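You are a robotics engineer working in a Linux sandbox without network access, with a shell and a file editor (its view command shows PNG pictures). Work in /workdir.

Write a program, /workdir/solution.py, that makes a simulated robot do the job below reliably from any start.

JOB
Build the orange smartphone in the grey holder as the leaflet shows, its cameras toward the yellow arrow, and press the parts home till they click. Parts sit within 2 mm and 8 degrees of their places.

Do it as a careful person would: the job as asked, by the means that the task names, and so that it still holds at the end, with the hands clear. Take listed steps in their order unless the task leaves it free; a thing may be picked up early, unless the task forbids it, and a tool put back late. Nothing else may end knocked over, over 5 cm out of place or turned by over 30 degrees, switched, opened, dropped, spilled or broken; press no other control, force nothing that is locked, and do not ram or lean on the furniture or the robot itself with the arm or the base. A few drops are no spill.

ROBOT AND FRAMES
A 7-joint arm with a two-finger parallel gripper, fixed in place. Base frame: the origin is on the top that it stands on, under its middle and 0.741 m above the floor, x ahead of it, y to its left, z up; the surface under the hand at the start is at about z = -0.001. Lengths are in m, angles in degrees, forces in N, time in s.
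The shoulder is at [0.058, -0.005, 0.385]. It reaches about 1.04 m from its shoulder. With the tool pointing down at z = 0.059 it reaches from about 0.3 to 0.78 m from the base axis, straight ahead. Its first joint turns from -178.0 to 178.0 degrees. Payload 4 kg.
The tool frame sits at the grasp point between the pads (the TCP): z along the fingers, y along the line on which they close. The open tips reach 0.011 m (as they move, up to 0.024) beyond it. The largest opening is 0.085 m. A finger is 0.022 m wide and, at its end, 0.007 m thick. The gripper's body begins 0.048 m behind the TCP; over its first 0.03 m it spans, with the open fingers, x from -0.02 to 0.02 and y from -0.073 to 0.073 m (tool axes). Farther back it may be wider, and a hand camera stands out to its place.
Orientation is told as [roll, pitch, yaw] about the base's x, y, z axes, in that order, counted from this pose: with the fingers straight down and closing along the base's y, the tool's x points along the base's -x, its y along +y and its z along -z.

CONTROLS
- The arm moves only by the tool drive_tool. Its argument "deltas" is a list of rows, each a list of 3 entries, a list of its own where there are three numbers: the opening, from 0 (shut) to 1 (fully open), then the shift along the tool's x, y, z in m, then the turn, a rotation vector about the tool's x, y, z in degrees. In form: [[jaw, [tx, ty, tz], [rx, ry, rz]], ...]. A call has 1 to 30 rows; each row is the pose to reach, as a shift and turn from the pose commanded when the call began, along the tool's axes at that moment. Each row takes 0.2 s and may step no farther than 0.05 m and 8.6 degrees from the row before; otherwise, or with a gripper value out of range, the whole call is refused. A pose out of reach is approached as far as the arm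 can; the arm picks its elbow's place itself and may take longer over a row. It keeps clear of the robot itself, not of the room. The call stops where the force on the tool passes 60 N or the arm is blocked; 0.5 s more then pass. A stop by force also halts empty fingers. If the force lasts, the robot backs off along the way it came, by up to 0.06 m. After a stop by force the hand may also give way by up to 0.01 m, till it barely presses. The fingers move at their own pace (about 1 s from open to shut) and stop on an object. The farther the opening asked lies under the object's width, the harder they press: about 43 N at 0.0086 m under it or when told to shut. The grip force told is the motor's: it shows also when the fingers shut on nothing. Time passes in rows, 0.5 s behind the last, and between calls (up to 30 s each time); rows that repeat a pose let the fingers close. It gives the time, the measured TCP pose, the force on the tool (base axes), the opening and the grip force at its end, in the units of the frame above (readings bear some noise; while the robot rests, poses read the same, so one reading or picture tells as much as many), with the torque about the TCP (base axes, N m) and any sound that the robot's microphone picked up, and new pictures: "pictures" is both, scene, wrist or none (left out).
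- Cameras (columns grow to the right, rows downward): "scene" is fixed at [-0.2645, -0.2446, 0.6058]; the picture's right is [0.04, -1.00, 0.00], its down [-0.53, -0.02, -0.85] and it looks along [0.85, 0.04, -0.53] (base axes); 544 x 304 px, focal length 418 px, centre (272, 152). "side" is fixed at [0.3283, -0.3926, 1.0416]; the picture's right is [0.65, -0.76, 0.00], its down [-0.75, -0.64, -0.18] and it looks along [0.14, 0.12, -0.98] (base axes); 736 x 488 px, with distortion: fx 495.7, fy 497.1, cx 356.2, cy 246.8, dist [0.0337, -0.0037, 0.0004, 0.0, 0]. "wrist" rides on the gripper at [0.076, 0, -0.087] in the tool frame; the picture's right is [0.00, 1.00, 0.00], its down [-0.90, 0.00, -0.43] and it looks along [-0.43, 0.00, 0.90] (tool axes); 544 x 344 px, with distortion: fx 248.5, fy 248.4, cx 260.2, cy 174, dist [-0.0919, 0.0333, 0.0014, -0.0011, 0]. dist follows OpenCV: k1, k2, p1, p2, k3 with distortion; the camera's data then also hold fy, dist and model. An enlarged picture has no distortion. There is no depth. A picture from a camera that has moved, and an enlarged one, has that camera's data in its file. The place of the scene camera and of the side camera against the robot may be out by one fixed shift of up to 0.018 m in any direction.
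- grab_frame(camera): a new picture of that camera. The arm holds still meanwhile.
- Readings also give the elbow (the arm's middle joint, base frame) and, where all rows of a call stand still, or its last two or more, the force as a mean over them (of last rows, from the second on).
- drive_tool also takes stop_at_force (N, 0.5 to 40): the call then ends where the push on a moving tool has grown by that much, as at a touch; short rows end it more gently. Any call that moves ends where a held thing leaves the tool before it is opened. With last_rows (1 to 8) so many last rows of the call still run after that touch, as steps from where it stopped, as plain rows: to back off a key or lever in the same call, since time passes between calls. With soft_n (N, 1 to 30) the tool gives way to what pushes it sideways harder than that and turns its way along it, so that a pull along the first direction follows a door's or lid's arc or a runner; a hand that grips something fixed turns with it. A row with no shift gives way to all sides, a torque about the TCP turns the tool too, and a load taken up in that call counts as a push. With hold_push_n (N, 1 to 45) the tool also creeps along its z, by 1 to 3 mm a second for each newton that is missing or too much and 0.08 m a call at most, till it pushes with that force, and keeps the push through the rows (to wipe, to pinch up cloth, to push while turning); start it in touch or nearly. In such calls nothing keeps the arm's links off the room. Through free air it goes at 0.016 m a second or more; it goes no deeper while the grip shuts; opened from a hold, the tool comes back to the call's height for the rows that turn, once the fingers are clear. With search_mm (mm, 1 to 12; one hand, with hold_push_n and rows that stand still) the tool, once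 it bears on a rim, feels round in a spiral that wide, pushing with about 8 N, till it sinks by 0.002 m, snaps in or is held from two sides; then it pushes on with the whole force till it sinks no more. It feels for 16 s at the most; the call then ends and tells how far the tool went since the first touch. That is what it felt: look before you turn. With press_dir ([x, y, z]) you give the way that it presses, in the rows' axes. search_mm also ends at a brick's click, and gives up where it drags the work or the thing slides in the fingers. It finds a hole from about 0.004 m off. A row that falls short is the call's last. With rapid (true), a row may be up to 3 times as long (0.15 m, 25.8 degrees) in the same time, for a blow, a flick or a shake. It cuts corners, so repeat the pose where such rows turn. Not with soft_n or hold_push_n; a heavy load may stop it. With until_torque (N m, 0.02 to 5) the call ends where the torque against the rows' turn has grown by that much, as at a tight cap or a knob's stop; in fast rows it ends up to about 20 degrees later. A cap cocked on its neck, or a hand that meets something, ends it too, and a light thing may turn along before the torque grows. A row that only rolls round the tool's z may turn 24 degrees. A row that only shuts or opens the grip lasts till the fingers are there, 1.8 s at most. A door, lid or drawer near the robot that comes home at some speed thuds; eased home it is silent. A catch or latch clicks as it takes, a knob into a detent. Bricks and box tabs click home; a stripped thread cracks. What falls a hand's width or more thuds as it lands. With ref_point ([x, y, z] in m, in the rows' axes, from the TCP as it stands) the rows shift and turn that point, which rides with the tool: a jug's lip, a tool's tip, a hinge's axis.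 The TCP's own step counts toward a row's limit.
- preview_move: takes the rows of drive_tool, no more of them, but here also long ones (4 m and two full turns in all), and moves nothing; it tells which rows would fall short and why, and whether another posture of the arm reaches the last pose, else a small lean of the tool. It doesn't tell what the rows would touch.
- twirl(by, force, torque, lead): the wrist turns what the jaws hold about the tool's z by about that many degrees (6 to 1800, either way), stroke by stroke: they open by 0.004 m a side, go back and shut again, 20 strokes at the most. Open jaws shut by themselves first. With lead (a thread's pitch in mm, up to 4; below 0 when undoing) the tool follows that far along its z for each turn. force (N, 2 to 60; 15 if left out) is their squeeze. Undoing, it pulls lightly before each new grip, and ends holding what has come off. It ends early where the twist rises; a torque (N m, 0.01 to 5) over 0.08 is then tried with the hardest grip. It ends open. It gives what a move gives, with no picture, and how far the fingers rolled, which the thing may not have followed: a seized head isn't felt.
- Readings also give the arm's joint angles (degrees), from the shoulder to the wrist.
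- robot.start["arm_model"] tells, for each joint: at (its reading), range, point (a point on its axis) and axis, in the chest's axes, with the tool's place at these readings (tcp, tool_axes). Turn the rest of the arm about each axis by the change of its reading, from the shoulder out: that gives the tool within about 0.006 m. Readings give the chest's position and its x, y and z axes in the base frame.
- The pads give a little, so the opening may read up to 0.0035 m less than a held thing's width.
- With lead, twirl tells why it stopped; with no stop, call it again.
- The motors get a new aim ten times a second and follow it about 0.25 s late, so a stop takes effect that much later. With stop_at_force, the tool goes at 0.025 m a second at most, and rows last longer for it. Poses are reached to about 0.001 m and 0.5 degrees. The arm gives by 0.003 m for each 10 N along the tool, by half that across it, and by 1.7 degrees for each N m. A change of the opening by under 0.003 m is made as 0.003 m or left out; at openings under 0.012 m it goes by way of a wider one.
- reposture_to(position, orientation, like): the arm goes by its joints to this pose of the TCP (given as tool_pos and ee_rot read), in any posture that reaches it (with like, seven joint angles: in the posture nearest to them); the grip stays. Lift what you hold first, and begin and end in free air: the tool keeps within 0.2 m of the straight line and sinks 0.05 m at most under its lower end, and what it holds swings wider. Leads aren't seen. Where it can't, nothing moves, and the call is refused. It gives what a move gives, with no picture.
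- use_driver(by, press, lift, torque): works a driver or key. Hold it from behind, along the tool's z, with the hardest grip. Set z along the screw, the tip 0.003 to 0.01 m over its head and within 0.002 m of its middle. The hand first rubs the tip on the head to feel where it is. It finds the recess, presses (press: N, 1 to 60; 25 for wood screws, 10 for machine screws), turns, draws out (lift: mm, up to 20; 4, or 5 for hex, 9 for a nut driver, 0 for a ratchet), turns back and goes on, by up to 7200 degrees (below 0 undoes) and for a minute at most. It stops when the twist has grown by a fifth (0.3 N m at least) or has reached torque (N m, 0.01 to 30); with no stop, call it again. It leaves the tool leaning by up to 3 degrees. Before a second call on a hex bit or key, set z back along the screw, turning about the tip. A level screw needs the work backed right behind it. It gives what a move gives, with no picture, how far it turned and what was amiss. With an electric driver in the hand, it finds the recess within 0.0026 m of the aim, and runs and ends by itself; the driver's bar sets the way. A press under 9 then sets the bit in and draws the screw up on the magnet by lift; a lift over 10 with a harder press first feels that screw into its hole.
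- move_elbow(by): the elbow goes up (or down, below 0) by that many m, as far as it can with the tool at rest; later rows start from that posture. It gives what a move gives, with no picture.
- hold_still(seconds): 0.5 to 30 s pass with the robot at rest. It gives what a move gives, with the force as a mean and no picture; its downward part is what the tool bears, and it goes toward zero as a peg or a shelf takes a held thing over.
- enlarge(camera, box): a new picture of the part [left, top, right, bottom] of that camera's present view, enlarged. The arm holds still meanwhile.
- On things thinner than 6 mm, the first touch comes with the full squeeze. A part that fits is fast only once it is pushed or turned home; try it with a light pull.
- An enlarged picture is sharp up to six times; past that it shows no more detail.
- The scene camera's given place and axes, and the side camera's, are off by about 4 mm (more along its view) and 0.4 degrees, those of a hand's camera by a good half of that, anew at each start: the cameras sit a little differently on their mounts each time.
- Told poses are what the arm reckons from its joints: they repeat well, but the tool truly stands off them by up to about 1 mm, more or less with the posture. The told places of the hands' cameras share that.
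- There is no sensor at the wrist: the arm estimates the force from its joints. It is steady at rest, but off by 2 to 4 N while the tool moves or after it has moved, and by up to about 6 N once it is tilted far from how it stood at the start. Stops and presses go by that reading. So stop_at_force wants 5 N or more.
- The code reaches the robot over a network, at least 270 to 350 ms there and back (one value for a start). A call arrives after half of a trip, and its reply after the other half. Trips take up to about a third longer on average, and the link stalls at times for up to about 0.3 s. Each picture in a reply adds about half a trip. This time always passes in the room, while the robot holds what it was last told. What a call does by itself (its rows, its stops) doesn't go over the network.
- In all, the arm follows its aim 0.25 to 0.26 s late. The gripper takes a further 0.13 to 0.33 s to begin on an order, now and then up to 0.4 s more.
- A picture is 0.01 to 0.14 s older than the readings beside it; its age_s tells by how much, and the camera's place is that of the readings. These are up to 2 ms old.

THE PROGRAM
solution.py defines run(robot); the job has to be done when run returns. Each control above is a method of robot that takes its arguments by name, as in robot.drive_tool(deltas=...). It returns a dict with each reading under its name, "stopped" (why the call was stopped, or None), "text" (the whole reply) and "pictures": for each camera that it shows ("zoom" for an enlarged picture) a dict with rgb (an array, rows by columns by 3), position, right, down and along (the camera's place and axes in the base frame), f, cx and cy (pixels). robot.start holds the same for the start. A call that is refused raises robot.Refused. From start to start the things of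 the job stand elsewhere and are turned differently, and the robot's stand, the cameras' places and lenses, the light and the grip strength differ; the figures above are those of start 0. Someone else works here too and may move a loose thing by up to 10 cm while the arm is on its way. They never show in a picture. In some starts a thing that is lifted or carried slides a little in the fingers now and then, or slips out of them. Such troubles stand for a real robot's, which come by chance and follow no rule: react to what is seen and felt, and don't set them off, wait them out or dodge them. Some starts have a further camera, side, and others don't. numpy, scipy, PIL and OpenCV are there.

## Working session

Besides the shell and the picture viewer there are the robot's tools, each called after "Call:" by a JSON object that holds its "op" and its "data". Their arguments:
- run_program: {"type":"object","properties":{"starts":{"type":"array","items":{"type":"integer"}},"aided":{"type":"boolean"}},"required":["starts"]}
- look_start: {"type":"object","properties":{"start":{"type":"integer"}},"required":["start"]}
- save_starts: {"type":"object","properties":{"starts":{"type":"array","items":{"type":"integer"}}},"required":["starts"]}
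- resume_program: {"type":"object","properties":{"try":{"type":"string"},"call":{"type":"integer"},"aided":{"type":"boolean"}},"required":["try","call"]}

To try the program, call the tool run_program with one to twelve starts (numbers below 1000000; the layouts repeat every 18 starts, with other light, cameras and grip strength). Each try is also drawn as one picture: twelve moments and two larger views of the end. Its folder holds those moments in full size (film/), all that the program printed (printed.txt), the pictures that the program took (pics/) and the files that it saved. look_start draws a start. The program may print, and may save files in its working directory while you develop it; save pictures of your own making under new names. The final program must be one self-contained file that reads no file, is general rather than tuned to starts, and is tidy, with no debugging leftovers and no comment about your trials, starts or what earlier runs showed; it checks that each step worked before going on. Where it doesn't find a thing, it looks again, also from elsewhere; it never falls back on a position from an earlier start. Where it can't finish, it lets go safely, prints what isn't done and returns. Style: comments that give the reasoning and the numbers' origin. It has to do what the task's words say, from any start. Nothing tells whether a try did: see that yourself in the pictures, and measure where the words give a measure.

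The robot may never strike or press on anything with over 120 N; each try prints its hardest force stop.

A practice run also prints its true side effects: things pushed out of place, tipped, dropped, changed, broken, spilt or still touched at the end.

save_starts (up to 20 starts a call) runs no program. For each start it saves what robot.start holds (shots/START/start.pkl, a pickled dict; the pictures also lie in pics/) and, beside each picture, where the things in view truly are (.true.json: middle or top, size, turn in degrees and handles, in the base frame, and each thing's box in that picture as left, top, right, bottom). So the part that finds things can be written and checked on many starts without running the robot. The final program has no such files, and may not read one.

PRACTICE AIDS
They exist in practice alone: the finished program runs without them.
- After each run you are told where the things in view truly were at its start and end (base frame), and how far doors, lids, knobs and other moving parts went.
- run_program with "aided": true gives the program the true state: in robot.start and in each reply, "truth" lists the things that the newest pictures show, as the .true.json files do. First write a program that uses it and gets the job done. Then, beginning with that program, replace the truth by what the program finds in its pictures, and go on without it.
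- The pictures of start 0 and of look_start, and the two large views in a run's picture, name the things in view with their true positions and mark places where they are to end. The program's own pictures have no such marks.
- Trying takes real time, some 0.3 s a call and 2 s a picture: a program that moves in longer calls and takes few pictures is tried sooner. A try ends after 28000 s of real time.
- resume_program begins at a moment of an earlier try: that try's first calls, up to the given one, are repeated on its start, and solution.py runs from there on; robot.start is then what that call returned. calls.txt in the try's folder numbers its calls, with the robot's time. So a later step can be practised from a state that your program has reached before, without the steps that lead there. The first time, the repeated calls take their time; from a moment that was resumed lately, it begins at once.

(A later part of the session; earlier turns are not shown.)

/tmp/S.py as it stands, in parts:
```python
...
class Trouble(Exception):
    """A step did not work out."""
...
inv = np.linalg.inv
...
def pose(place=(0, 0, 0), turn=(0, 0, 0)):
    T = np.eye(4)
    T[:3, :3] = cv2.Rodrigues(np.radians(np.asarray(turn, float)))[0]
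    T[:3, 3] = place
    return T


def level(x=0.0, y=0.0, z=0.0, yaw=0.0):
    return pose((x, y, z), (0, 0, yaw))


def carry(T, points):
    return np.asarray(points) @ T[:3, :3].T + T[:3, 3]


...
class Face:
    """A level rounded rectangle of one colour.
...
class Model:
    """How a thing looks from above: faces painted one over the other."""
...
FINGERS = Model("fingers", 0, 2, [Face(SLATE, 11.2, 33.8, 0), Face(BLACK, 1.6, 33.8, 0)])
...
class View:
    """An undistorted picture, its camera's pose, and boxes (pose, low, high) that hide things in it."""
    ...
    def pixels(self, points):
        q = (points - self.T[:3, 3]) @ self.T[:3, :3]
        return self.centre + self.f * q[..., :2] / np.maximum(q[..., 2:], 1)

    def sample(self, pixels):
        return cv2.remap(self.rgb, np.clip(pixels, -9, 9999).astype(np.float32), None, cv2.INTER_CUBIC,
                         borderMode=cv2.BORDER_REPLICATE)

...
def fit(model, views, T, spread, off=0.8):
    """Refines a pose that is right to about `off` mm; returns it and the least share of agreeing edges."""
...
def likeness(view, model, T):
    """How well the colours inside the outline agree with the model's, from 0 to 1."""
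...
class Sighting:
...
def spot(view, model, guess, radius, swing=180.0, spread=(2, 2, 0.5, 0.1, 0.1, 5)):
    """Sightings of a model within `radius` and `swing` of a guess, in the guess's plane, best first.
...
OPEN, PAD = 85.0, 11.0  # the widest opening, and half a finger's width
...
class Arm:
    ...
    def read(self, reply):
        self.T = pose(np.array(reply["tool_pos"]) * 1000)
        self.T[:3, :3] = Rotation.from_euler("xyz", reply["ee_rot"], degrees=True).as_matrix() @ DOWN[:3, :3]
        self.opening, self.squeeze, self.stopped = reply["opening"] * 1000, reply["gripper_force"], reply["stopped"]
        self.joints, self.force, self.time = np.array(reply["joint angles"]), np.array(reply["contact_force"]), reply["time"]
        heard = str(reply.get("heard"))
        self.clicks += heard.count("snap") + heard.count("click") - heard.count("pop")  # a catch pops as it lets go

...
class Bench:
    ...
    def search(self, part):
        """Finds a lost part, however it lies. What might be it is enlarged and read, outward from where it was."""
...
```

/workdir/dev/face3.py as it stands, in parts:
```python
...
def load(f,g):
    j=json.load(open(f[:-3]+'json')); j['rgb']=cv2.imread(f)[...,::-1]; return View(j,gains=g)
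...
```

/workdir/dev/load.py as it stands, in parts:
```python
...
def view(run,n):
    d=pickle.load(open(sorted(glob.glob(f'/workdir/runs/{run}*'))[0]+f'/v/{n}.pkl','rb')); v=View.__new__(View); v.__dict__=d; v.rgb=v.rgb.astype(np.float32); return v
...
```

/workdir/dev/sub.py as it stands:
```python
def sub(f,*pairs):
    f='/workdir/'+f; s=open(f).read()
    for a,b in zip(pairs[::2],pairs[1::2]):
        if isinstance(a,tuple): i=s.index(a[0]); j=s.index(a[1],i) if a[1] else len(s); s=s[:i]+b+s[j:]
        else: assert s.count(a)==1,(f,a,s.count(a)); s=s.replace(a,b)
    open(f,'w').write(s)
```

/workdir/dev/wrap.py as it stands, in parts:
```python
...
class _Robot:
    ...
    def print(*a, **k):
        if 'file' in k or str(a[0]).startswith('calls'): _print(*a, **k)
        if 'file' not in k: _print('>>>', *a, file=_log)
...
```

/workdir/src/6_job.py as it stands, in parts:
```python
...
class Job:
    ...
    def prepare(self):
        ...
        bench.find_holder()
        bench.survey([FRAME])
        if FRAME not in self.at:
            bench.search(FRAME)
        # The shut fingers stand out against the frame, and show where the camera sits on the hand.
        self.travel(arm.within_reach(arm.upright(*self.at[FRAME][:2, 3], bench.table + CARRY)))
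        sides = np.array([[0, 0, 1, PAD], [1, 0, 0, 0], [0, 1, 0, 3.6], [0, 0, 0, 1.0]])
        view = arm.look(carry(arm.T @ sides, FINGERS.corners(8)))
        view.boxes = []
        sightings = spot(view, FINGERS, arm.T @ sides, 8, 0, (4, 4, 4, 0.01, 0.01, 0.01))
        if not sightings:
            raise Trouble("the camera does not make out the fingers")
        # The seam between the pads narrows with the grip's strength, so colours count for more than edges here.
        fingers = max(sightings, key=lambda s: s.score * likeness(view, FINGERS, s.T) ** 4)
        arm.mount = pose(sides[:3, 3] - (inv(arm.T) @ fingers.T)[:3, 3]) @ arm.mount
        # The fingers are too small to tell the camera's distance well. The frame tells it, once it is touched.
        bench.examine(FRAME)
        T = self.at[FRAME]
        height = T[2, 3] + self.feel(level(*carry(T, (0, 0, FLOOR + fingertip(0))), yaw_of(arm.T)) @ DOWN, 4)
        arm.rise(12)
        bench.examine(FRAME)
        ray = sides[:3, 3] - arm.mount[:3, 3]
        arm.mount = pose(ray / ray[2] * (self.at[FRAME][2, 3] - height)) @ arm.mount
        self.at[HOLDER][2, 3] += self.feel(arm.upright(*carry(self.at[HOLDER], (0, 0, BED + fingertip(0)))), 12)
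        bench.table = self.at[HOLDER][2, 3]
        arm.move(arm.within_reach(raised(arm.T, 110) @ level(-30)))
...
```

```bash
cd /workdir; cat > /tmp/f.py <<'E'
import sys, pickle, glob, re, time, os
sys.path.insert(0,'/tmp')
from S import *
sides = np.array([[0, 0, 1, PAD], [1, 0, 0, 0], [0, 1, 0, 3.6], [0, 0, 0, 1.0]])
DARK = Model("fingers", 0, 2, [Face((70,73,81), 11.2, 33.8, 0), Face((28,28,30), 1.6, 33.8, 0)])
t=time.time(); rows={}
for lg in sorted(glob.glob('runs/0[89]*_start*/log.txt'))[::-1]:
    m = re.search(r'spot fingers (\d+)', open(lg).read())
    p = m and os.path.dirname(lg)+f'/v/{m[1]}.pkl'
    if not p or not os.path.exists(p): continue
    d = pickle.load(open(p,'rb')); out=[]
    for model, shade in ((FINGERS,.7),(FINGERS,1.4),(DARK,1.4)):
        v = View.__new__(View); v.__dict__.update(d); v.rgb=v.rgb.astype(np.float32); v.boxes=[]; v.shade=shade
        ss = spot(v, model, d['tool']@sides, 8, 0, (4,4,4,.01,.01,.01))
        f = max(ss, key=lambda s: s.score*likeness(v,model,s.T)**4) if ss else None
        out.append([f.score,*(sides[:3,3]-(inv(d['tool'])@f.T)[:3,3])] if f else [0]*4)
    rows[lg]=out
    if '165' in lg: print(lg, np.round(out,2).tolist())
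    if time.time()-t>25: break
A=np.array([v for k,v in rows.items() if '098_start165' not in k]); print(len(A))
np.set_printoptions(precision=2,suppress=True)
print(A.min(0)); print(A.max(0)); print(abs(A[:,1:]-A[:,:1]).max(0))
E
python3 /tmp/f.py; sed -n '/^def spot/,/^def /p' src/3_vision.py; sed -n '/^def lattice/,/^def spot/p' src/3_vision.py
```

```text
runs/098_start165/log.txt [[0.29, 3.09, 7.87, 4.04], [0.38, 1.65, -5.42, 5.84], [0.38, 1.65, -5.42, 5.84]]
19
[[ 0.73 -2.06 -1.33 -5.42]
 [ 0.73 -2.06 -1.33 -5.42]
 [ 0.73 -2.06 -1.33 -5.42]]
[[0.97 2.77 2.38 5.74]
 [0.97 2.77 2.38 5.74]
 [0.96 2.77 2.38 5.74]]
[[0. 0. 0. 0.]
 [0. 0. 0. 0.]]
def spot(view, model, guess, radius, swing=180.0, spread=(2, 2, 0.5, 0.1, 0.1, 5)):
    """Sightings of a model within `radius` and `swing` of a guess, in the guess's plane, best first.

    Edge directions propose places whatever lies behind; fitted edges and colours then score them.
    A wide search is made on a coarse grid first.
    """
    eye, top, coarse = view.T[:3, 3], np.median(model.edges[:, 5]), radius > 30
    size = np.sqrt(model.size.prod())
    cell = max(size / 30 + 0.4 if coarse else size / 45, 0.25, 0.8 * view.grain(guess[:3, 3]))
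    half = int(norm(model.size) / 2 / cell) + 3
    n = int(radius / cell) + half
    ticks = np.arange(-n, n + 1) * cell
    field = edge_directions(view, lattice(guess, n, cell, top), cell)
    swing = min(swing, 180 / model.folds) if model.folds else 0
    yaws = np.linspace(-swing, swing, 2 * int(np.radians(swing) * half / 1.7 + 1) + 1) if swing > 3 else [0]
    scores = []
    for yaw in yaws:
        turn = level(yaw=yaw)
        edge, normal = (carry(turn, v[model.widths > 2 * cell]) for v in edges_of(model, guess @ turn, eye))
        ray = carry(inv(guess), eye) - edge
        edge = edge + ray * (top - edge[:, 2:]) / ray[:, 2:]
        column, row = np.clip(np.round(edge[:, :2] / cell).astype(int) + half, 0, 2 * half).T
        pattern = np.zeros((2 * half + 1, 2 * half + 1, 2), np.float32)
        np.add.at(pattern, (row, column), np.c_[normal[:, 0] ** 2 - normal[:, 1] ** 2, 2 * normal[:, 0] * normal[:, 1]])
        scores.append(cv2.matchTemplate(field, pattern / len(edge), cv2.TM_CCORR))
    scores = np.array(scores)
    best, ranked = scores.max(0), []
    peaks = np.argwhere((best > 0.15) & (best == cv2.dilate(best, np.ones((5, 5)))))
    for r, c in sorted(peaks, key=lambda peak: -best[tuple(peak)])[:25]:
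        # Edges hardly tell a thing from itself turned end for end; its colours do.
        for reverse in (0, 180) if swing == 180 else (0,):
            T = guess @ level(ticks[c + half], ticks[r + half], 0, yaws[scores[:, r, c].argmax()] + reverse)
            ranked.append(Sighting(best[r, c] * likeness(view, model, T), T, model))
    sightings = []
    for candidate in sorted(ranked, key=lambda s: -s.score)[:3]:
        if candidate.score > 0.08 and coarse:
            sightings += spot(view, model, candidate.T, min(3 * cell, 30), 8, spread)[:1]
        elif candidate.score > 0.08 and not any(s.score > 0.9 for s in sightings):
            T, share = fit(model, [view], candidate.T, spread, 2 * cell)
            sightings.append(Sighting(share * likeness(view, model, T), T, model))
    return sorted(sightings, key=lambda s: -s.score)


def blobs(view, part, middle, half):
def lattice(T, n, cell, z=0.0):
    """A square grid of points that reaches n cells from a pose's origin."""
    ticks = np.arange(-n, n + 1) * cell
    return carry(T, np.dstack([*np.meshgrid(ticks, ticks), np.full((len(ticks),) * 2, z)]))


def laid_flat(view, points, cell):
    """The picture laid onto a grid of points, on a log scale."""
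    over = int(np.clip(round(cell / view.grain(points.mean((0, 1)))), 1, 3))
    flat = view.sample(cv2.resize(view.pixels(points), None, fx=over, fy=over))
    flat = cv2.resize(flat, points.shape[1::-1], interpolation=cv2.INTER_AREA)
    return cv2.GaussianBlur(np.log(np.maximum(flat, 0) + 25), (0, 0), 0.6)


def edge_directions(view, points, cell):
    """The doubled direction of the picture's edges at a grid of points."""
    flat = laid_flat(view, points, cell)
    gx, gy = (cv2.Sobel(flat, -1, *order, scale=1 / 8) for order in ((1, 0), (0, 1)))
    xx, yy, xy = (gx * gx).sum(2), (gy * gy).sum(2), (gx * gy).sum(2)
    return (np.dstack([xx - yy, 2 * xy]) * (view.shows(points) / (xx + yy + 0.06 ** 2))[..., None]).astype(np.float32)


def spot(view, model, guess, radius, swing=180.0, spread=(2, 2, 0.5, 0.1, 0.1, 5)):
```

```bash
cd /workdir; cat > /tmp/g.py <<'E'
import sys, pickle, glob, re, time, os
sys.path.insert(0,'/tmp')
from S import *
sides = np.array([[0, 0, 1, PAD], [1, 0, 0, 0], [0, 1, 0, 3.6], [0, 0, 0, 1.0]])
d = pickle.load(open('runs/098_start165/v/27.pkl','rb'))
v = View.__new__(View); v.__dict__.update(d); v.rgb=v.rgb.astype(np.float32); v.boxes=[]
img=cv2.resize(np.clip(v.rgb*1.6,0,255).astype(np.uint8),None,fx=2,fy=2)
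np.set_printoptions(precision=2,suppress=True)
for dx in (-3,-1.5,0,1.5):
  for dy in (-2,0,2):
    T,share=fit(FINGERS,[v],d['tool']@sides@level(dx,dy),(4,4,4,.01,.01,.01),1.0)
    v.shade=.7; a=likeness(v,FINGERS,T); v.shade=1.4
    print(dx,dy,round(share,2),round(a,2),round(likeness(v,FINGERS,T),2),sides[:3,3]-(inv(d['tool'])@T)[:3,3])
    if (dx,dy)==(-1.5,0):
        for p in v.pixels(carry(T,FINGERS.edges[:,:3]))*2: cv2.circle(img,tuple(int(q) for q in p),1,(0,255,0),-1)
        pts,idx=FINGERS.patches; c=v.sample(v.pixels(carry(T,pts))[None])[0]
        print([c[idx==k].mean(0) for k in set(idx)],[c[idx==k].std(0) for k in set(idx)])
cv2.imwrite('/tmp/m.png',img[...,::-1])
E
python3 /tmp/g.py; sed -n '/^def hue/,/^def /p' src/3_vision.py; sed -n '192,196p' src/2_kit.py
```

```text
-3 -2 0.0 0.77 0.77 [0.07 2.33 0.55]
-3 0 0.0 0.77 0.77 [0.07 2.33 0.55]
-3 2 0.0 0.73 0.73 [ 1.18  2.57 -1.34]
-1.5 -2 0.11 0.99 0.99 [-0.12  1.14  0.78]
-1.5 0 0.11 0.99 0.99 [-0.12  1.14  0.77]
[array([49.7 , 55.62, 61.41], dtype=float32), array([20.01, 23.22, 26.62], dtype=float32)] [array([1.86, 1.67, 1.83], dtype=float32), array([3.03, 2.66, 2.59], dtype=float32)]
-1.5 2 0.11 0.99 0.99 [-0.11  1.14  0.77]
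0 -2 0.8 0.99 0.99 [0.19 0.98 0.38]
0 0 0.79 0.99 0.99 [0.2  0.98 0.37]
0 2 0.62 0.97 0.97 [ 1.49  1.   -2.49]
1.5 -2 0.0 0.57 0.57 [ 0.07 -1.51  0.53]
1.5 0 0.0 0.57 0.57 [ 0.06 -1.62  0.54]
1.5 2 0.0 0.56 0.56 [ 1.14 -1.73 -1.31]
def hue(rgb):
    """Colour without brightness, and brightness, both on a log scale."""
    logs = np.log(np.maximum(rgb, 0) + 15)
    return logs - logs.mean(-1, keepdims=True), logs.mean(-1)


def likeness(view, model, T):
    *[((-half, 69, 0), (half, 88 - 1.2 * half, BED)) for half in (4, 7, 10, 13)]]

# The sides of the two shut fingers as the wrist camera sees them, with the slit between the pads.
FINGERS = Model("fingers", 0, 2, [Face(SLATE, 11.2, 33.8, 0), Face(BLACK, 1.6, 33.8, 0)])
```

View /tmp/m.png

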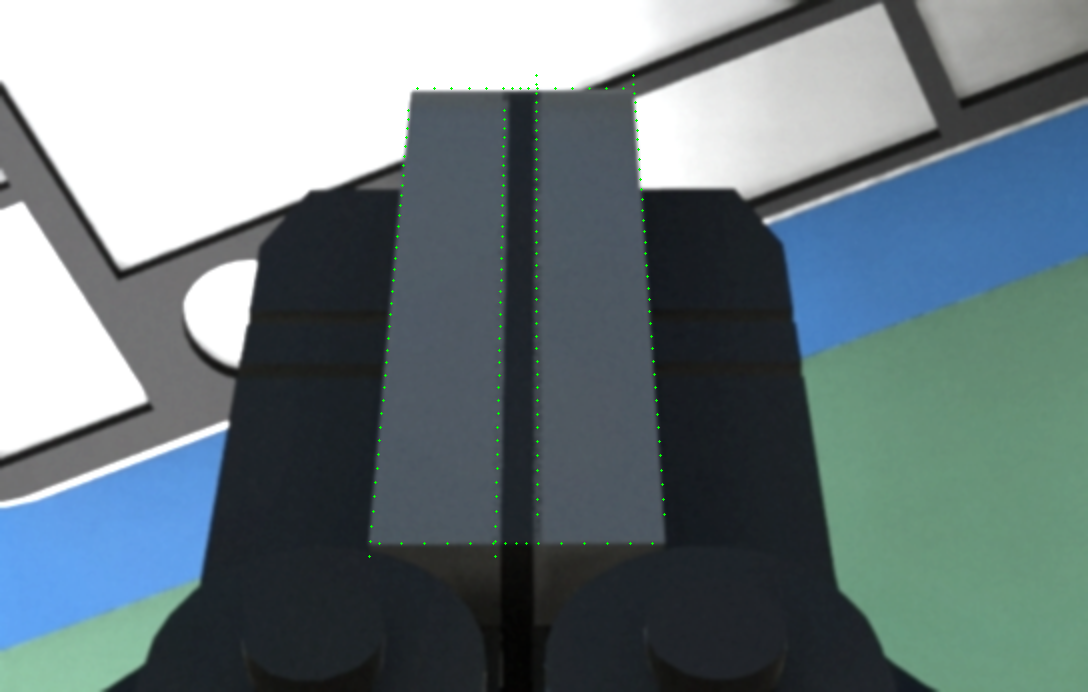

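```bash
cd /workdir; cat > /tmp/f.py <<'E'
import sys, pickle, glob, re, time, os
sys.path.insert(0,'/tmp')
from S import *
np.set_printoptions(precision=2,suppress=True,linewidth=200)
sides = np.array([[0, 0, 1, PAD], [1, 0, 0, 0], [0, 1, 0, 3.6], [0, 0, 0, 1.0]])
t=time.time(); rows={}
for lg in sorted(glob.glob('runs/0*_start*/log.txt'))[::-1]:
    if not os.path.isdir(os.path.dirname(lg)+'/v'): continue
    m = re.search(r'spot fingers (\d+)', open(lg).read())
    p = m and os.path.dirname(lg)+f'/v/{m[1]}.pkl'
    if not p or not os.path.exists(p): continue
    d = pickle.load(open(p,'rb')); out=[]
    v = View.__new__(View); v.__dict__.update(d); v.rgb=v.rgb.astype(np.float32); v.boxes=[]
    sp=(4,4,4,.01,.01,.01)
    s0 = spot(v, FINGERS, d['tool']@sides, 8, 0, sp); t1=time.time()
    s1 = [Sighting(share*likeness(v,FINGERS,T),T,FINGERS) for T,share in (fit(FINGERS,[v],d['tool']@sides@level(x,y),sp,1.0) for x in np.arange(-4,4.1,0.5) for y in (-3,0,3))]
    for ss in (s0,s1):
        f = max(ss, key=lambda s: s.score*likeness(v,FINGERS,s.T)**4) if ss else None
        out+=[f.score,*(sides[:3,3]-(inv(d['tool'])@f.T)[:3,3])] if f else [0]*4
    print(lg[5:18], np.array(out), round(time.time()-t1,1))
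    if time.time()-t>30: break
E
python3 /tmp/f.py; sed -n '/^def adjust/,/^def likeness/p' src/3_vision.py
```

```text
098_start171/ [ 0.8   1.42  1.58 -0.07  0.8   1.42  1.58 -0.08] 0.3
098_start170/ [0.73 0.91 1.51 5.04 0.88 2.37 1.53 2.7 ] 0.3
098_start169/ [0.85 1.03 1.71 0.92 0.85 1.03 1.71 0.92] 0.3
098_start168/ [ 0.8  -2.06  1.74  1.16  0.8  -2.06  1.74  1.16] 0.3
098_start167/ [ 0.82  1.39  1.9  -1.83  0.83  1.38  1.9  -1.82] 0.3
098_start165/ [0.29 3.09 7.87 4.04 0.8  0.24 0.99 0.33] 0.3
098_start164/ [ 0.86  2.2   1.82 -5.42  0.87  2.21  1.82 -5.43] 0.3
098_start163/ [ 0.83 -0.72  1.55  3.78  0.83 -0.72  1.55  3.78] 0.3
092_start76/l [ 0.84  2.65  0.13 -0.11  0.84  2.66  0.13 -0.12] 0.3
092_start162/ [ 0.97  2.77  0.76 -1.46  0.97  2.77  0.76 -1.46] 0.3
092_start161/ [0.87 2.   1.24 0.2  0.88 2.   1.24 0.2 ] 0.3
092_start160/ [ 0.92  1.3  -0.13  0.87  0.92  1.3  -0.13  0.87] 0.4
092_start159/ [0.8  0.44 0.26 2.19 0.8  0.44 0.26 2.19] 0.4
092_start158/ [ 0.89  2.37 -1.33  0.24  0.89  2.37 -1.33  0.24] 0.4
092_start157/ [0.79 1.15 1.1  1.74 0.79 1.15 1.1  1.74] 0.4
092_start156/ [0.85 0.05 1.27 3.31 0.85 0.05 1.27 3.31] 0.4
092_start155/ [ 0.88  1.36 -0.04  2.4   0.88  1.37 -0.04  2.4 ] 0.4
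092_start153/ [0.83 1.26 2.38 3.37 0.83 1.26 2.38 3.37] 0.4
092_start149/ [0.8  1.55 0.48 1.01 0.81 1.52 0.48 1.05] 0.4
092_start1009 [ 0.88 -1.15  1.42  5.74  0.88 -1.15  1.42  5.74] 0.4
def adjust(sights, spread, rounds):
    """Robust least squares on edges.

    sights(x) lists (view, model, pose) for the unknowns x, which lie within about `spread`
    of zero. Returns x and, for each sight, the share of its visible edges that agree.
    """
    x, stiffness = np.zeros(len(spread)), 1 / np.square(spread)
    for reach in rounds:
        matches = [Match(*sight, reach) for sight in sights(x)]

        def misses(values):
            return np.concatenate([m.misses(view, T) for m, (view, _, T) in zip(matches, sights(values))])

        r, weight = misses(x), np.concatenate([m.weight for m in matches])
        J = np.stack([(misses(x + e) - r) * 1e3 for e in 1e-3 * np.eye(len(x))], 1)
        d = np.zeros(len(x))
        for k in range(6):
            w = weight / (1 + ((r + J @ d) / max(0.7, reach / (1 + k))) ** 2) ** 2 / 0.4 ** 2
            d = -np.linalg.solve((J.T * w) @ J + np.diag(stiffness), (J.T * w) @ r + stiffness * x)
        x += d
    shares = []
    for m, (view, _, T) in zip(matches, sights(x)):
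        slack = 1 + np.where(m.weight < 1, 0.2, 0.03) / view.grain(T[:3, 3])
        agree = (m.weight > 0) & (m.skew < 0.6) & (abs(m.misses(view, T)) < slack)
        worst = sorted(agree[kind].mean() for kind in m.kinds if kind.sum() >= 4)[:2]
        shares.append(np.sqrt(worst[0] * worst[-1]) if worst else 0.0)
    return x, shares


def fit(model, views, T, spread, off=0.8):
    """Refines a pose that is right to about `off` mm; returns it and the least share of agreeing edges."""
    def sights(x):
        moved = T @ pose(x[:3], x[3:6])
        # Each further picture's told place is good to 0.15 mm against the first one's.
        shifts = np.vstack([np.zeros(3), x[6:].reshape(-1, 3)])
        return [(view, model, pose(shift) @ moved) for view, shift in zip(views, shifts)]

    x, shares = adjust(sights, [*spread] + [0.15] * (3 * len(views) - 3), reaches(views, T, off))
    return T @ pose(x[:3], x[3:6]), min(shares)


def hue(rgb):
    """Colour without brightness, and brightness, both on a log scale."""
    logs = np.log(np.maximum(rgb, 0) + 15)
    return logs - logs.mean(-1, keepdims=True), logs.mean(-1)


def likeness(view, model, T):
```

```bash
cd /workdir; ls runs/098_start169/state | head -8; grep -n "state" dev/wrap.py | head; grep -n -B14 -m1 "no room" runs/098_start169/log.txt | cut -c1-200; grep -n "RES" runs/098_start169/log.txt | head -12 | cut -c1-220; ls dev/*.py | tr '\n' ' '; sed -n '/    def grips/,/    def check_hold/p' src/6_job.py | head -150
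```

```text
45.pkl
75.pkl
over0.pk
over1.pk
over2.pk
over3.pk
over4.pk
over5.pk
83:    os.makedirs('state', exist_ok=True)
85:                     dir=os.getcwd(), nover=len(s.bench.overviews), shapes={m.name: ([m] + m.overturned).index(x) for m, x in s.bench.shapes.items()}, mirages=[(m.name, T) for m, T in s.bench.mirages], T=s.arm.T, joints=s.arm.joints, tried=s.tried), open(f'state/{_N[0]}.pkl', 'wb'))
86:    if not os.path.exists('state/start.pk'): pickle.dump(_START[0], open('state/start.pk', 'wb'))
88:        if not os.path.exists(f'state/over{j}.pk'): pickle.dump(({k: x for k, x in v.__dict__.items() if k not in ('rgb', 'im')}, a), open(f'state/over{j}.pk', 'wb'))
115:        d = pickle.load(open(CFG['state'], 'rb')); d['start'] = pickle.load(open(d['dir'] + '/state/start.pk', 'rb')); d['over'] = [pickle.load(open(d['dir'] + f'/state/over{j}.pk', 'rb')) for j in range(d['nover'])]; _STATE[:] = d, robot.start; robot.start = d['start']; _N[0] = d['n']
113-80 drive<follow<move<travel<travel<approach 11  t 146.5 [783.2, -488.4, 69.8] [-0.1, 54.9, -174.6] F [-0.6, -0.5, -1.2] o 85.2 0.1 [-50, 89, -13, 30, -53, 41, 94]  
114-81 look<_look2<examine<g<approach<pick<fit_part {'box': [102, 119, 412, 315]}
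115-   # readings 81 [(0.9, 0, '[833.36, -483.86, -3.29, 95.28, 0.29]'), (0.9, 0, '[833.36, -483.86, -3.29, 95.29, 0.29]')]
116-   # fit examine orange cover [81] [833.37, -483.87, -3.38, 95.29, 0.14] d [-0.   -0.01 -0.09] [ 0.14 -0.01  0.  ] share 0.98
117-   # RES examine 81 0 [832.89, -483.92, -2.24, 95.29, 0.0]
118-   # RES plan orange cover 0 [832.89, -483.92, -2.24, 95.29, 0.0] ('w', 59, 'yaw', 90, 'shift', 44.0, 'lean', 55, 'foot 0', 'turn', 'tip55', 'doubts', 0)
119-82 drive<follow<pick<fit_part<_fp_x2<_fp2 7  t 149.6 [782.6, -488.5, 22.3] [0.2, 55.2, -174.4] F [-0.1, 0.3, -0.4] o 63.9 0.0   
120-83 drive<touch<pick<fit_part<_fp_x2<_fp2 22 {'stop_at_force': 6.0} t 153.1 [783.2, -489.6, 16.6] [0.0, 55.5, -174.5] F [0.8, -1.6, -0.9] o 63.9 0.0  row 13: the force on the tool changed b 
121-   # fit pick orange cover [81] [833.16, -483.87, -2.27, 95.26, 0.19] d [ 0.02 -0.26 -0.01] [ 0.19  0.   -0.03] share 0.91
122-84 drive<jog<settle<pick<fit_part<_fp_x2 8  t 155.5 [783.2, -487.4, 17.2] [0.2, 54.8, -174.6] F [-1.1, -0.7, -0.7] o 63.9 0.0   
123-85 drive<jog<settle<pick<fit_part<_fp_x2 8  t 157.9 [782.6, -488.7, 17.9] [-0.1, 55.0, -175.1] F [-1.2, 0.2, -1.3] o 63.9 0.0   
124-86 drive<grip<pick<fit_part<_fp_x2<_fp2 1  t 159.4 [782.6, -488.7, 17.8] [-0.1, 55.0, -175.1] F [-1.2, 0.2, -1.3] o 61.2 0.1   
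125-87 drive<grip<pick<fit_part<_fp_x2<_fp2 1  t 160.8 [782.6, -488.7, 17.9] [-0.1, 55.0, -175.1] F [-1.4, 0.1, -1.1] o 58.8 32.3   
126-88 drive<pick<fit_part<_fp_x2<_fp2<attempt 10  t 163.6 [782.6, -489.3, 69.5] [-0.1, 55.0, -175.1] F [0.7, -0.6, -2.4] o 58.8 31.8   
127:>>> there is no room to lay the orange cover down
7:   # RES survey 6 missing [] cpu 2
14:   # RES examine 9 0 [394.97, -196.06, 8.69, -53.86, 0.0]
18:   # RES feel 12 z 11.16 off 0.07
23:   # RES examine 14 0 [395.33, -196.18, 8.86, -53.91, 0.0]
27:   # RES feel 17 z 21.76 off -3.22
57:   # RES survey 45 missing [] cpu 7
58:   # RES ====== frame call 45 real 55
59:   # RES plan frame 0 [395.33, -196.18, 8.86, -53.91, 0.0] ('w', 59, 'yaw', 90, 'shift', 0.0, 'lean', 0, 'foot 0', 'turn', 0, 'doubts', 0)
64:   # RES examine 47 0 [395.43, -196.42, 8.18, -53.88, 0.0]
65:   # RES plan frame 0 [395.43, -196.42, 8.18, -53.88, 0.0] ('w', 59, 'yaw', 90, 'shift', 0.0, 'lean', 0, 'foot 0', 'turn', 0, 'doubts', 0)
75:   # RES hold 54 [0.09 0.55 0.02] [ 0.32  0.52 -0.01] o 58.8
81:   # RES hold 58 [0.11 0.51 0.01] [ 0.3   0.49 -0.03] o 58.8
dev/b.py dev/base.py dev/close.py dev/conf.py dev/crops.py dev/e1.py dev/e2.py dev/e3.py dev/e4.py dev/ev.py dev/ev2.py dev/ev3.py dev/ev4.py dev/ev5.py dev/face2.py dev/face3.py dev/face4.py dev/face5.py dev/final_097.py dev/fp.py dev/hand.py dev/hb.py dev/held.py dev/jolt.py dev/land.py dev/load.py dev/masks.py dev/mont.py dev/moved.py dev/pb.py dev/recon.py dev/reg.py dev/resid.py dev/s.py dev/slips.py dev/sub.py dev/sv.py dev/t.py dev/vis.py dev/wrap.py dev/x0.py dev/x1.py dev/x10.py dev/x11.py dev/x12.py dev/x13.py dev/x17.py dev/x18.py dev/x2.py dev/x3.py dev/x4.py dev/x5.py dev/x6.py dev/x7.py dev/x8.py dev/x9.py     def grips(self, part, leans):
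        """The ways to take a part as it lies, each with the first of `leans` that works, and their costs."""
        arm, bench, T, shape = self.arm, self.bench, self.at[part], self.bench.shape(part)
        ground = carry(T, shape.corners())[:, 2].min()
        on_stand = ground > bench.table + MAT + 2.5 and bench.vacant(T[:3, 3], 0, *(set(self.at) - {HOLDER}))
        # Off its stand the port board is too thin for the tips, and is taken by the sides of its socket.
        face = shape.faces[1 if shape is PORT_BOARD and not on_stand and tilt_of(T) < 8 else 0]
        for origin, width, length, side, edge in handles(shape, face, T):
            if tilt_of(T @ origin) > 40 or face is PORT_BOARD.faces[1] and width != face.w:
                continue
            within = max(length / 2 - face.r - PAD, PAD - length / 2, 5.5)
            shifts = {s * shift for shift in (0, within / 2, within, length / 2 - face.r + PAD - 4.5) for s in (1, -1)}
            for shift, foot in itertools.product(shifts, {np.clip(side - BITE, -1.7, limit) for limit in (0.3, side)}):
                for lean in leans if width < OPEN - 10 else ():
                    grip = Grip(width, origin, shift, lean, foot, side)
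                    hand, points = T @ grip.T, carry(T, grip.points)
                    if lean and foot > 0.3 or not self.reaches(hand):
                        continue
                    lift = max(bench.overlap(points, part), ground - STAND * on_stand - points[:, 2].min(),
                               (shape.height_at(grip.points) - grip.points[:, 2]).max(), 0)
                    bite, doubts = grip.bite(edge - lift * T[2, :3]), bench.doubts(hand)
                    if bite > 1.6 and doubts < 7 and bench.overlap(carry(hand, HULL), part) - lift < -2:
                        failed = sum(apart(hand, P) < 15 and abs(wrap(yaw_of(inv(hand) @ P), 180)) < 20 for P in self.tried)
                        flimsy = (part.legs or part is PORT_BOARD) and width < length  # by the long edges of a thin plate
                        yield grip, (0.3 * abs(shift) / within + 2 * (abs(shift) > within) + abs(shift) / 40
                                     + abs(lean - leans[0]) / 8 + tilt_of(T @ origin) / 6 + 0.3 * (foot > 0.3)
                                     + 3 * max(BITE - bite, 0) + lift / 10 + 0.4 * doubts + 2 * failed + 2 * flimsy
                                     + 4 * bench.hidden(part, self.above(hand))
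                                     + min(abs(arm.twist(hand) - arm.twist(arm.T)), 90) / 200)
                        break

    def plan(self, step):
        """The best way to take a part, or None if it is out of reach as it lies."""
        arm, bench, part, options = self.arm, self.bench, step.part, []
        T, shape = self.at[part], bench.shape(part)
        there = raised(self.seat(step), max(step.hover - step.sink - 0.15, 1.8))
        for grip, cost in self.grips(part, LEANS):
            flat = np.degrees(np.arctan2(grip.T[2, 0], -grip.T[2, 2]))
            if tilt_of(T) > 50:  # it is tipped far enough to topple, from the pads' lower corner
                options.append((cost + np.sign(flat) * (grip.shift / 5 - 1), Hold(part, grip, np.clip(flat, -52, 55))))
            options.append((cost + 14, Hold(part, grip, np.clip(flat, -25, max(grip.lean, 25)))))
            if shape is part and tilt_of(T) < 0.5 and abs(grip.lean) <= 12 and self.reaches(there @ grip.T):
                drop = max(bench.overlap(carry(there, grip.points), part), 0)
                swing = abs(arm.twist(there @ grip.T) - arm.twist(T @ grip.T))
                hidden = inv(grip.T)[0, 3] < 1 - PAD  # from the camera, behind the fingers
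                hidden += sum(apart(there, P) < 50 and norm(turn_of(inv(P) @ there @ grip.T)) < 20 for P in self.dazzled) / 3
                options.append((cost + 1.5 * drop + 0.4 * bench.doubts(there @ grip.T) + swing / 600 + 3 * hidden,
                                Hold(part, grip, grip.lean, direct=True)))
        # A part on its face is taken by a hand that leans one way, and let go leaning the other way.
        # That brings it only a little past the vertical, so it is turned end over end, and topples best if slender.
        for grip, cost in self.grips(part, OVER[:1]) if shape is part.overturned[0] else ():
            if bench.roomy(T @ grip.T, part):
                stout = part.height / part.size.prod() * grip.width
                options.append((cost - grip.shift / 5 + 15 * stout - 6 + abs(arm.twist(T @ grip.T)) / 60,
                                Hold(part, grip, OVER[1])))
        return min(options, key=lambda option: option[0])[1] if options else None

    def swing(self, part):
        """Turns a far part toward the robot, so that a leaning hand can take it by its sides.

        Its near end is drawn in or, if something lies in the way of that, its far end is pushed out.
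        """
        arm, bench, T, ways = self.arm, self.bench, flattened(self.at[part]), []
        if part.size[0] > part.size[1]:
            T = T @ level(yaw=90)
        width, length = sorted(part.size)
        for outward in (False, True):
            toward = np.sign(carry(inv(T), arm.shoulder)) * (-1) ** outward
            start = level(*carry(T, toward * (-width / 2 - 18 - 12 * outward, 0.4 * length, 0)))
            swept = carry(T, toward * [(width / 2 + u * length, v * length, 0)
                                       for u in (0.1, 0.2, 0.3) for v in (0.1, 0.3, 0.5)])
            # Going outward, the tips' end faces push; they have to be steep, or they slide over the part.
            poses = (start @ Grip(0, level(yaw=arm.heading(start @ DOWN)), 0, lean, 16, 16).T
                     for lean in LEANS if lean >= 40 or not outward)
            push = pose(T[:3, 0] * toward[0] * (16 + 0.3 * length))
            ways += [(0.2 * outward - bench.bare(swept, part).mean(), P, push) for P in poses
                     if self.reaches(raised(P, -16)) and self.reaches(push @ raised(P, -16))][:1]
        bench.lose(part, T)
        if not ways:
            bench.mirages.append((part, T))
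            return
        _, goal, push = min(ways, key=lambda way: way[0])
        arm.jaw = 0
        self.travel(goal)
        arm.touch(26)
        arm.rise(4.5)  # the first 2.5 mm only unload the joints
        arm.drive(line(arm.T, push @ arm.T, 4), stop_at_force=12)
        arm.move(self.above(arm.T))

    def drag_out(self, part):
        """Drags a part that the fingers cannot get round to the most open ground near it."""
        arm, bench, T, shape = self.arm, self.bench, self.at[part], self.bench.shape(part)
        corners = carry(T, shape.corners(-2))
        foot = level(*corners.mean(0)[:2], corners[:, 2].min() + 1.2)
        corners[:, 2] = foot[2, 3]
        around = lattice(foot, 6, (part.size.max() / 2 + 12) / 6).reshape(-1, 3)
        self.tried, ways = [], []
        bench.mirages.append((part, T))
        self.put_finger_on(part, raised(foot, np.ptp(carry(T, shape.corners())[:, 2]) - 1.2 - part.height),
                           turns=15, along=PAD + shape.size.min() / 2 - 1.5, across=shape.size.min() / 4)
        for yaw in range(0, 360, 15):
            for shift in carry(level(yaw=yaw), [(far, 0, 0) for far in range(10, 121, 5)]):
                crowding = (bench.depths(around + shift, part) > 0).mean()
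                blocked = (bench.depths(corners + shift, part) > 0).mean()
                again = sum(apart(pose(shift) @ foot, P) < 20 for P in self.dragged)
                cramped = arm.leeway(pose(shift) @ arm.T) < 10
                ways.append((crowding + blocked + 0.2 * again + norm(shift) / 500 + cramped, *shift))
                if blocked > 0.3:
                    break
        shift, start = pose(min(ways)[1:]), raised(arm.T, -BEAR)
        bench.lose(part, shift @ T)
        self.dragged += [foot, shift @ foot]
        arm.drive([start, start] + line(start, shift @ start, 5), rest=1, stop_at_force=12)
        arm.rise(20)

    def approach(self, step):
        """Goes above a part until a look from there confirms the way to take it; returns that way and the view."""
        arm, bench, part, view = self.arm, self.bench, step.part, None
        others = [other.part for other in STEPS if other not in self.built and other is not step]
        if len(self.tried) == 2 and others:  # one of them may have been moved into the fingers' way
            bench.survey(others)
        for k in range(10):
            if part not in self.at:
                bench.search(part)
            hold = self.plan(step)
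            if hold is None and norm(arm.wrist(arm.upright(*self.at[part][:3, 3]))) > arm.spans[1] - 30:
                self.swing(part)
                continue
            if view and (hold is None or len(self.tried) > 2):
                self.drag_out(part)
                view = None
                continue
            hands = [self.at[part] @ hold.grip.T] if hold else [
                arm.upright(*self.at[part][:3, 3], twist) for twist in (0, -75, 75, -150, 150)]
            goal = arm.within_reach(min(map(self.above, hands), key=lambda hand: bench.hidden(part, hand)))
            if hold and view and arm.is_at(goal, 16):
                return hold, view
            arm.jaw = min(hold.grip.width + 30, OPEN) if hold else OPEN  # out of the camera's way
            self.travel(goal)
            T, shape = self.at[part], bench.shape(part)
            view = bench.examine(part)
            if tilt_of(T) < 1 < tilt_of(self.at[part]):  # what it leans on may be a mat that has shifted
                bench.oversee(T[:3, 3])
                continue
            moved = abs(carry(inv(T) @ self.at[part], shape.corners()) - shape.corners()).max()
            if hold and k > 1 and bench.shape(part) is shape and moved < k + 1:  # two ways may be equally good
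                return hold, view
        raise Trouble(f"there is no way to take the {part.name}")

    def pick(self, step):
```

```bash
cd /workdir; cat > /tmp/e.py <<'E'
exec(open('dev/sub.py').read())
sub('src/6_job.py',
'''        view.boxes = []
        sightings = spot(view, FINGERS, arm.T @ sides, 8, 0, (4, 4, 4, 0.01, 0.01, 0.01))
        if not sightings:
            raise Trouble("the camera does not make out the fingers")
        # The seam between the pads narrows with the grip's strength, so colours count for more than edges here.
        fingers = max(sightings, key=lambda s: s.score * likeness(view, FINGERS, s.T) ** 4)
        arm.mount = pose(sides[:3, 3] - (inv(arm.T) @ fingers.T)[:3, 3]) @ arm.mount
''',
'''        view.boxes = []
        # The camera sits up to 4 mm off, and the seam's two edges are easily mixed up, so the fit starts all over that range.
        fits = [fit(FINGERS, [view], arm.T @ sides @ level(x, y), (4, 4, 4, 0.01, 0.01, 0.01), 1)
                for x in np.linspace(-4, 4, 17) for y in np.linspace(-4.5, 4.5, 7)]
        # The seam between the pads narrows with the grip's strength, so colours count for more than edges here.
        fingers, share = max(fits, key=lambda result: result[1] * likeness(view, FINGERS, result[0]) ** 5)
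        if share * likeness(view, FINGERS, fingers) < 0.5:
            raise Trouble("the camera does not make out the fingers")
        arm.mount = pose(sides[:3, 3] - (inv(arm.T) @ fingers)[:3, 3]) @ arm.mount
''')
E
python3 /tmp/e.py; sed -i 's/for y in (-3,0,3)/for y in np.linspace(-4.5,4.5,7)/' /tmp/f.py; python3 /tmp/f.py; cat dev/load.py; sed -n '80,130p' dev/wrap.py | cut -c1-330; sed -n '343,350p' src/5_bench.py; ls runs/098_start169/state | wc -l
```

```text
098_start171/ [ 0.8   1.42  1.58 -0.07  0.8   1.42  1.58 -0.08] 0.7
098_start170/ [0.73 0.91 1.51 5.04 0.88 2.37 1.53 2.71] 0.7
098_start169/ [0.85 1.03 1.71 0.92 0.87 0.16 1.69 2.32] 0.7
098_start168/ [ 0.8  -2.06  1.74  1.16  0.8  -2.06  1.74  1.16] 0.7
098_start167/ [ 0.82  1.39  1.9  -1.83  0.83  1.38  1.9  -1.82] 0.7
098_start165/ [0.29 3.09 7.87 4.04 0.8  0.24 0.99 0.33] 0.7
098_start164/ [ 0.86  2.2   1.82 -5.42  0.87  2.21  1.82 -5.43] 0.7
098_start163/ [ 0.83 -0.72  1.55  3.78  0.83 -0.72  1.55  3.77] 0.7
092_start76/l [ 0.84  2.65  0.13 -0.11  0.84  2.66  0.13 -0.12] 0.7
092_start162/ [ 0.97  2.77  0.76 -1.46  0.97  2.77  0.76 -1.47] 0.7
092_start161/ [0.87 2.   1.24 0.2  0.88 2.   1.24 0.2 ] 0.7
092_start160/ [ 0.92  1.3  -0.13  0.87  0.92  1.3  -0.13  0.88] 0.7
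092_start159/ [0.8  0.44 0.26 2.19 0.8  0.44 0.26 2.19] 0.7
092_start158/ [ 0.89  2.37 -1.33  0.24  0.89  2.37 -1.33  0.24] 0.7
092_start157/ [0.79 1.15 1.1  1.74 0.8  1.14 1.1  1.74] 0.8
092_start156/ [0.85 0.05 1.27 3.31 0.85 0.05 1.27 3.31] 0.7
092_start155/ [ 0.88  1.36 -0.04  2.4   0.88  1.37 -0.04  2.4 ] 0.7
092_start153/ [0.83 1.26 2.38 3.37 0.83 1.26 2.38 3.37] 0.7
092_start149/ [0.8  1.55 0.48 1.01 0.81 1.52 0.48 1.05] 0.7
092_start1009 [ 0.88 -1.15  1.42  5.74  0.88 -1.15  1.42  5.74] 0.7
import glob,sys,types,pickle,json,time
sys.path.insert(0,'/workdir/dev')
from mont import mont
open('/tmp/S.py','w').write(''.join(open(f).read() for f in sorted(glob.glob('/workdir/src/*.py'))))
sys.path.insert(0,'/tmp')
from S import *
np.set_printoptions(precision=2,suppress=True,linewidth=200)
def show(T): return np.r_[T[:3,3],yaw_of(T),tilt_of(T)].round(1)
def truth(i):
    T={}
    for f in glob.glob(f'/workdir/shots/{i}/pics/*.true.json'):
        for t in json.load(open(f))['things']: T[t['name']]=t
    return T
def view(run,n):
    d=pickle.load(open(sorted(glob.glob(f'/workdir/runs/{run}*'))[0]+f'/v/{n}.pkl','rb')); v=View.__new__(View); v.__dict__=d; v.rgb=v.rgb.astype(np.float32); return v
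def overlay(v,items,scale=2):
    im=cv2.resize(np.ascontiguousarray(v.rgb[...,::-1].astype(np.uint8)),None,fx=scale,fy=scale,interpolation=cv2.INTER_CUBIC)
    for model,T in items:
        P=carry(T,edges_of(model,T,v.T[:3,3])[0])
        for p in v.pixels(P)[v.shows(P)]: cv2.circle(im,tuple(int(round(((x+.5)*scale-.5)*16)) for x in p),14,(0,255,255),-1,cv2.LINE_AA,4)
    return im
MODELS = {m.name: m for m in [HOLDER] + [x.part for x in STEPS]}
_fp = Job.fit_part; _ALL = list(STEPS)
def _fp2(s, step):
    os.makedirs('state', exist_ok=True)
    pickle.dump(dict(at={m.name: T for m, T in s.at.items()}, built=[_ALL.index(x) for x in s.built], clicked=[_ALL.index(x) for x in s.clicked], steps=[_ALL.index(x) for x in STEPS], table=s.bench.table, mount=s.arm.mount, jaw=s.arm.jaw, stands={m.name: b for m, b in s.bench.stands.items()}, last={m.name: b for m, b in s.bench.
                     dir=os.getcwd(), nover=len(s.bench.overviews), shapes={m.name: ([m] + m.overturned).index(x) for m, x in s.bench.shapes.items()}, mirages=[(m.name, T) for m, T in s.bench.mirages], T=s.arm.T, joints=s.arm.joints, tried=s.tried), open(f'state/{_N[0]}.pkl', 'wb'))
    if not os.path.exists('state/start.pk'): pickle.dump(_START[0], open('state/start.pk', 'wb'))
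    for j, (v, a) in enumerate(s.bench.overviews):
        if not os.path.exists(f'state/over{j}.pk'): pickle.dump(({k: x for k, x in v.__dict__.items() if k not in ('rgb', 'im')}, a), open(f'state/over{j}.pk', 'wb'))
    dbg('RES ======', step.part.name, 'call', _N[0], 'real %.0f' % (time.time() - _T0))
    if os.path.exists('/workdir/STOP') or step.part.name == CFG.get('stop'): raise SystemExit('stop')
    _TRIES[step] = _TRIES.get(step, 0) + 1
    if _TRIES[step] > CFG.get('tries', 99):
        if step.part is FRAME or not CFG.get('skip'): raise SystemExit('tries')
        print('SKIP'); STEPS[:] = [x for x in STEPS if x is not step and x.base is not step.part]; return
    return _fp(s, step)
_TRIES = {}
Job.fit_part = _fp2
_START = [None]; _T0 = time.time()
import json
CFG = json.load(open('/workdir/dev/cfg.json'))
_prep = Job.prepare
def _prep2(s):
    if not _STATE: return _prep(s)
    d = _STATE[0]; s.arm.read(_STATE[1]); s.arm.mount, s.arm.jaw, s.bench.table = d['mount'], d['jaw'], d['table']; s.bench.stands, s.bench.last = ({MODELS[k]: b for k, b in d[f].items()} for f in ('stands', 'last'))
    s.at.update({MODELS[k]: T for k, T in d['at'].items()}); s.built, s.clicked, STEPS[:] = ([_ALL[k] for k in d[f]] for f in ('built', 'clicked', 'steps'))
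    s.bench.mats = np.unpackbits(d['mats'])[:s.bench.mats.size].reshape(s.bench.mats.shape) - .5; s.bench.fallen = {MODELS[k] for k in d['fallen']}
    for vd, a in d['over']:
        v = View.__new__(View); v.__dict__ = vd; s.bench.overviews.append((v, a))
Job.prepare = _prep2
_STATE = []
_run0 = run
def _run(robot):
    if 'wrist' not in robot.start.get('pictures', {}):
        if 'cases' in CFG: CFG.update(min(CFG['cases'], key=lambda c: abs(c['time'] - robot.start['time'])))
        d = pickle.load(open(CFG['state'], 'rb')); d['start'] = pickle.load(open(d['dir'] + '/state/start.pk', 'rb')); d['over'] = [pickle.load(open(d['dir'] + f'/state/over{j}.pk', 'rb')) for j in range(d['nover'])]; _STATE[:] = d, robot.start; robot.start = d['start']; _N[0] = d['n']
    _START[0] = robot.start
    if CFG.get('only'): STEPS[:] = [x for x in STEPS if any(k in x.part.name for k in CFG['only'])]
    _run0(robot)
def run(robot):
    t = time.time()
    global print
    _print = print
    def print(*a, **k):
        if 'file' in k or str(a[0]).startswith('calls'): _print(*a, **k)
        if 'file' not in k: _print('>>>', *a, file=_log)
    try: _run(_Robot(robot))
    except BaseException: print(traceback.format_exc()[-100:]); dbg(traceback.format_exc())
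    print('calls', _N[0], 'real %.0f cpu %.0f' % (time.time() - t, time.process_time()))
import builtins; print = builtins.print
# forced drops for testing the recovery: cfg "drop" = chance per first carry
    def roomy(self, T, but):
        """Whether a hand that leans far has only low things under it, and only flooring where it comes close."""
        points = carry(T, np.vstack([HULL, WRIST]))
        below, heights = points * (1, 1, 0) + (0, 0, self.table), points[:, 2] - self.table
        return (((self.seen_against(below, LOW).max(0) > 0) | (heights > 280))
                & ((self.seen_against(below, FLOORING).max(0) > 0) | (heights > 50))
                & (self.bare(below, but) | (heights > MAT + STAND + 10))).all()

10
```

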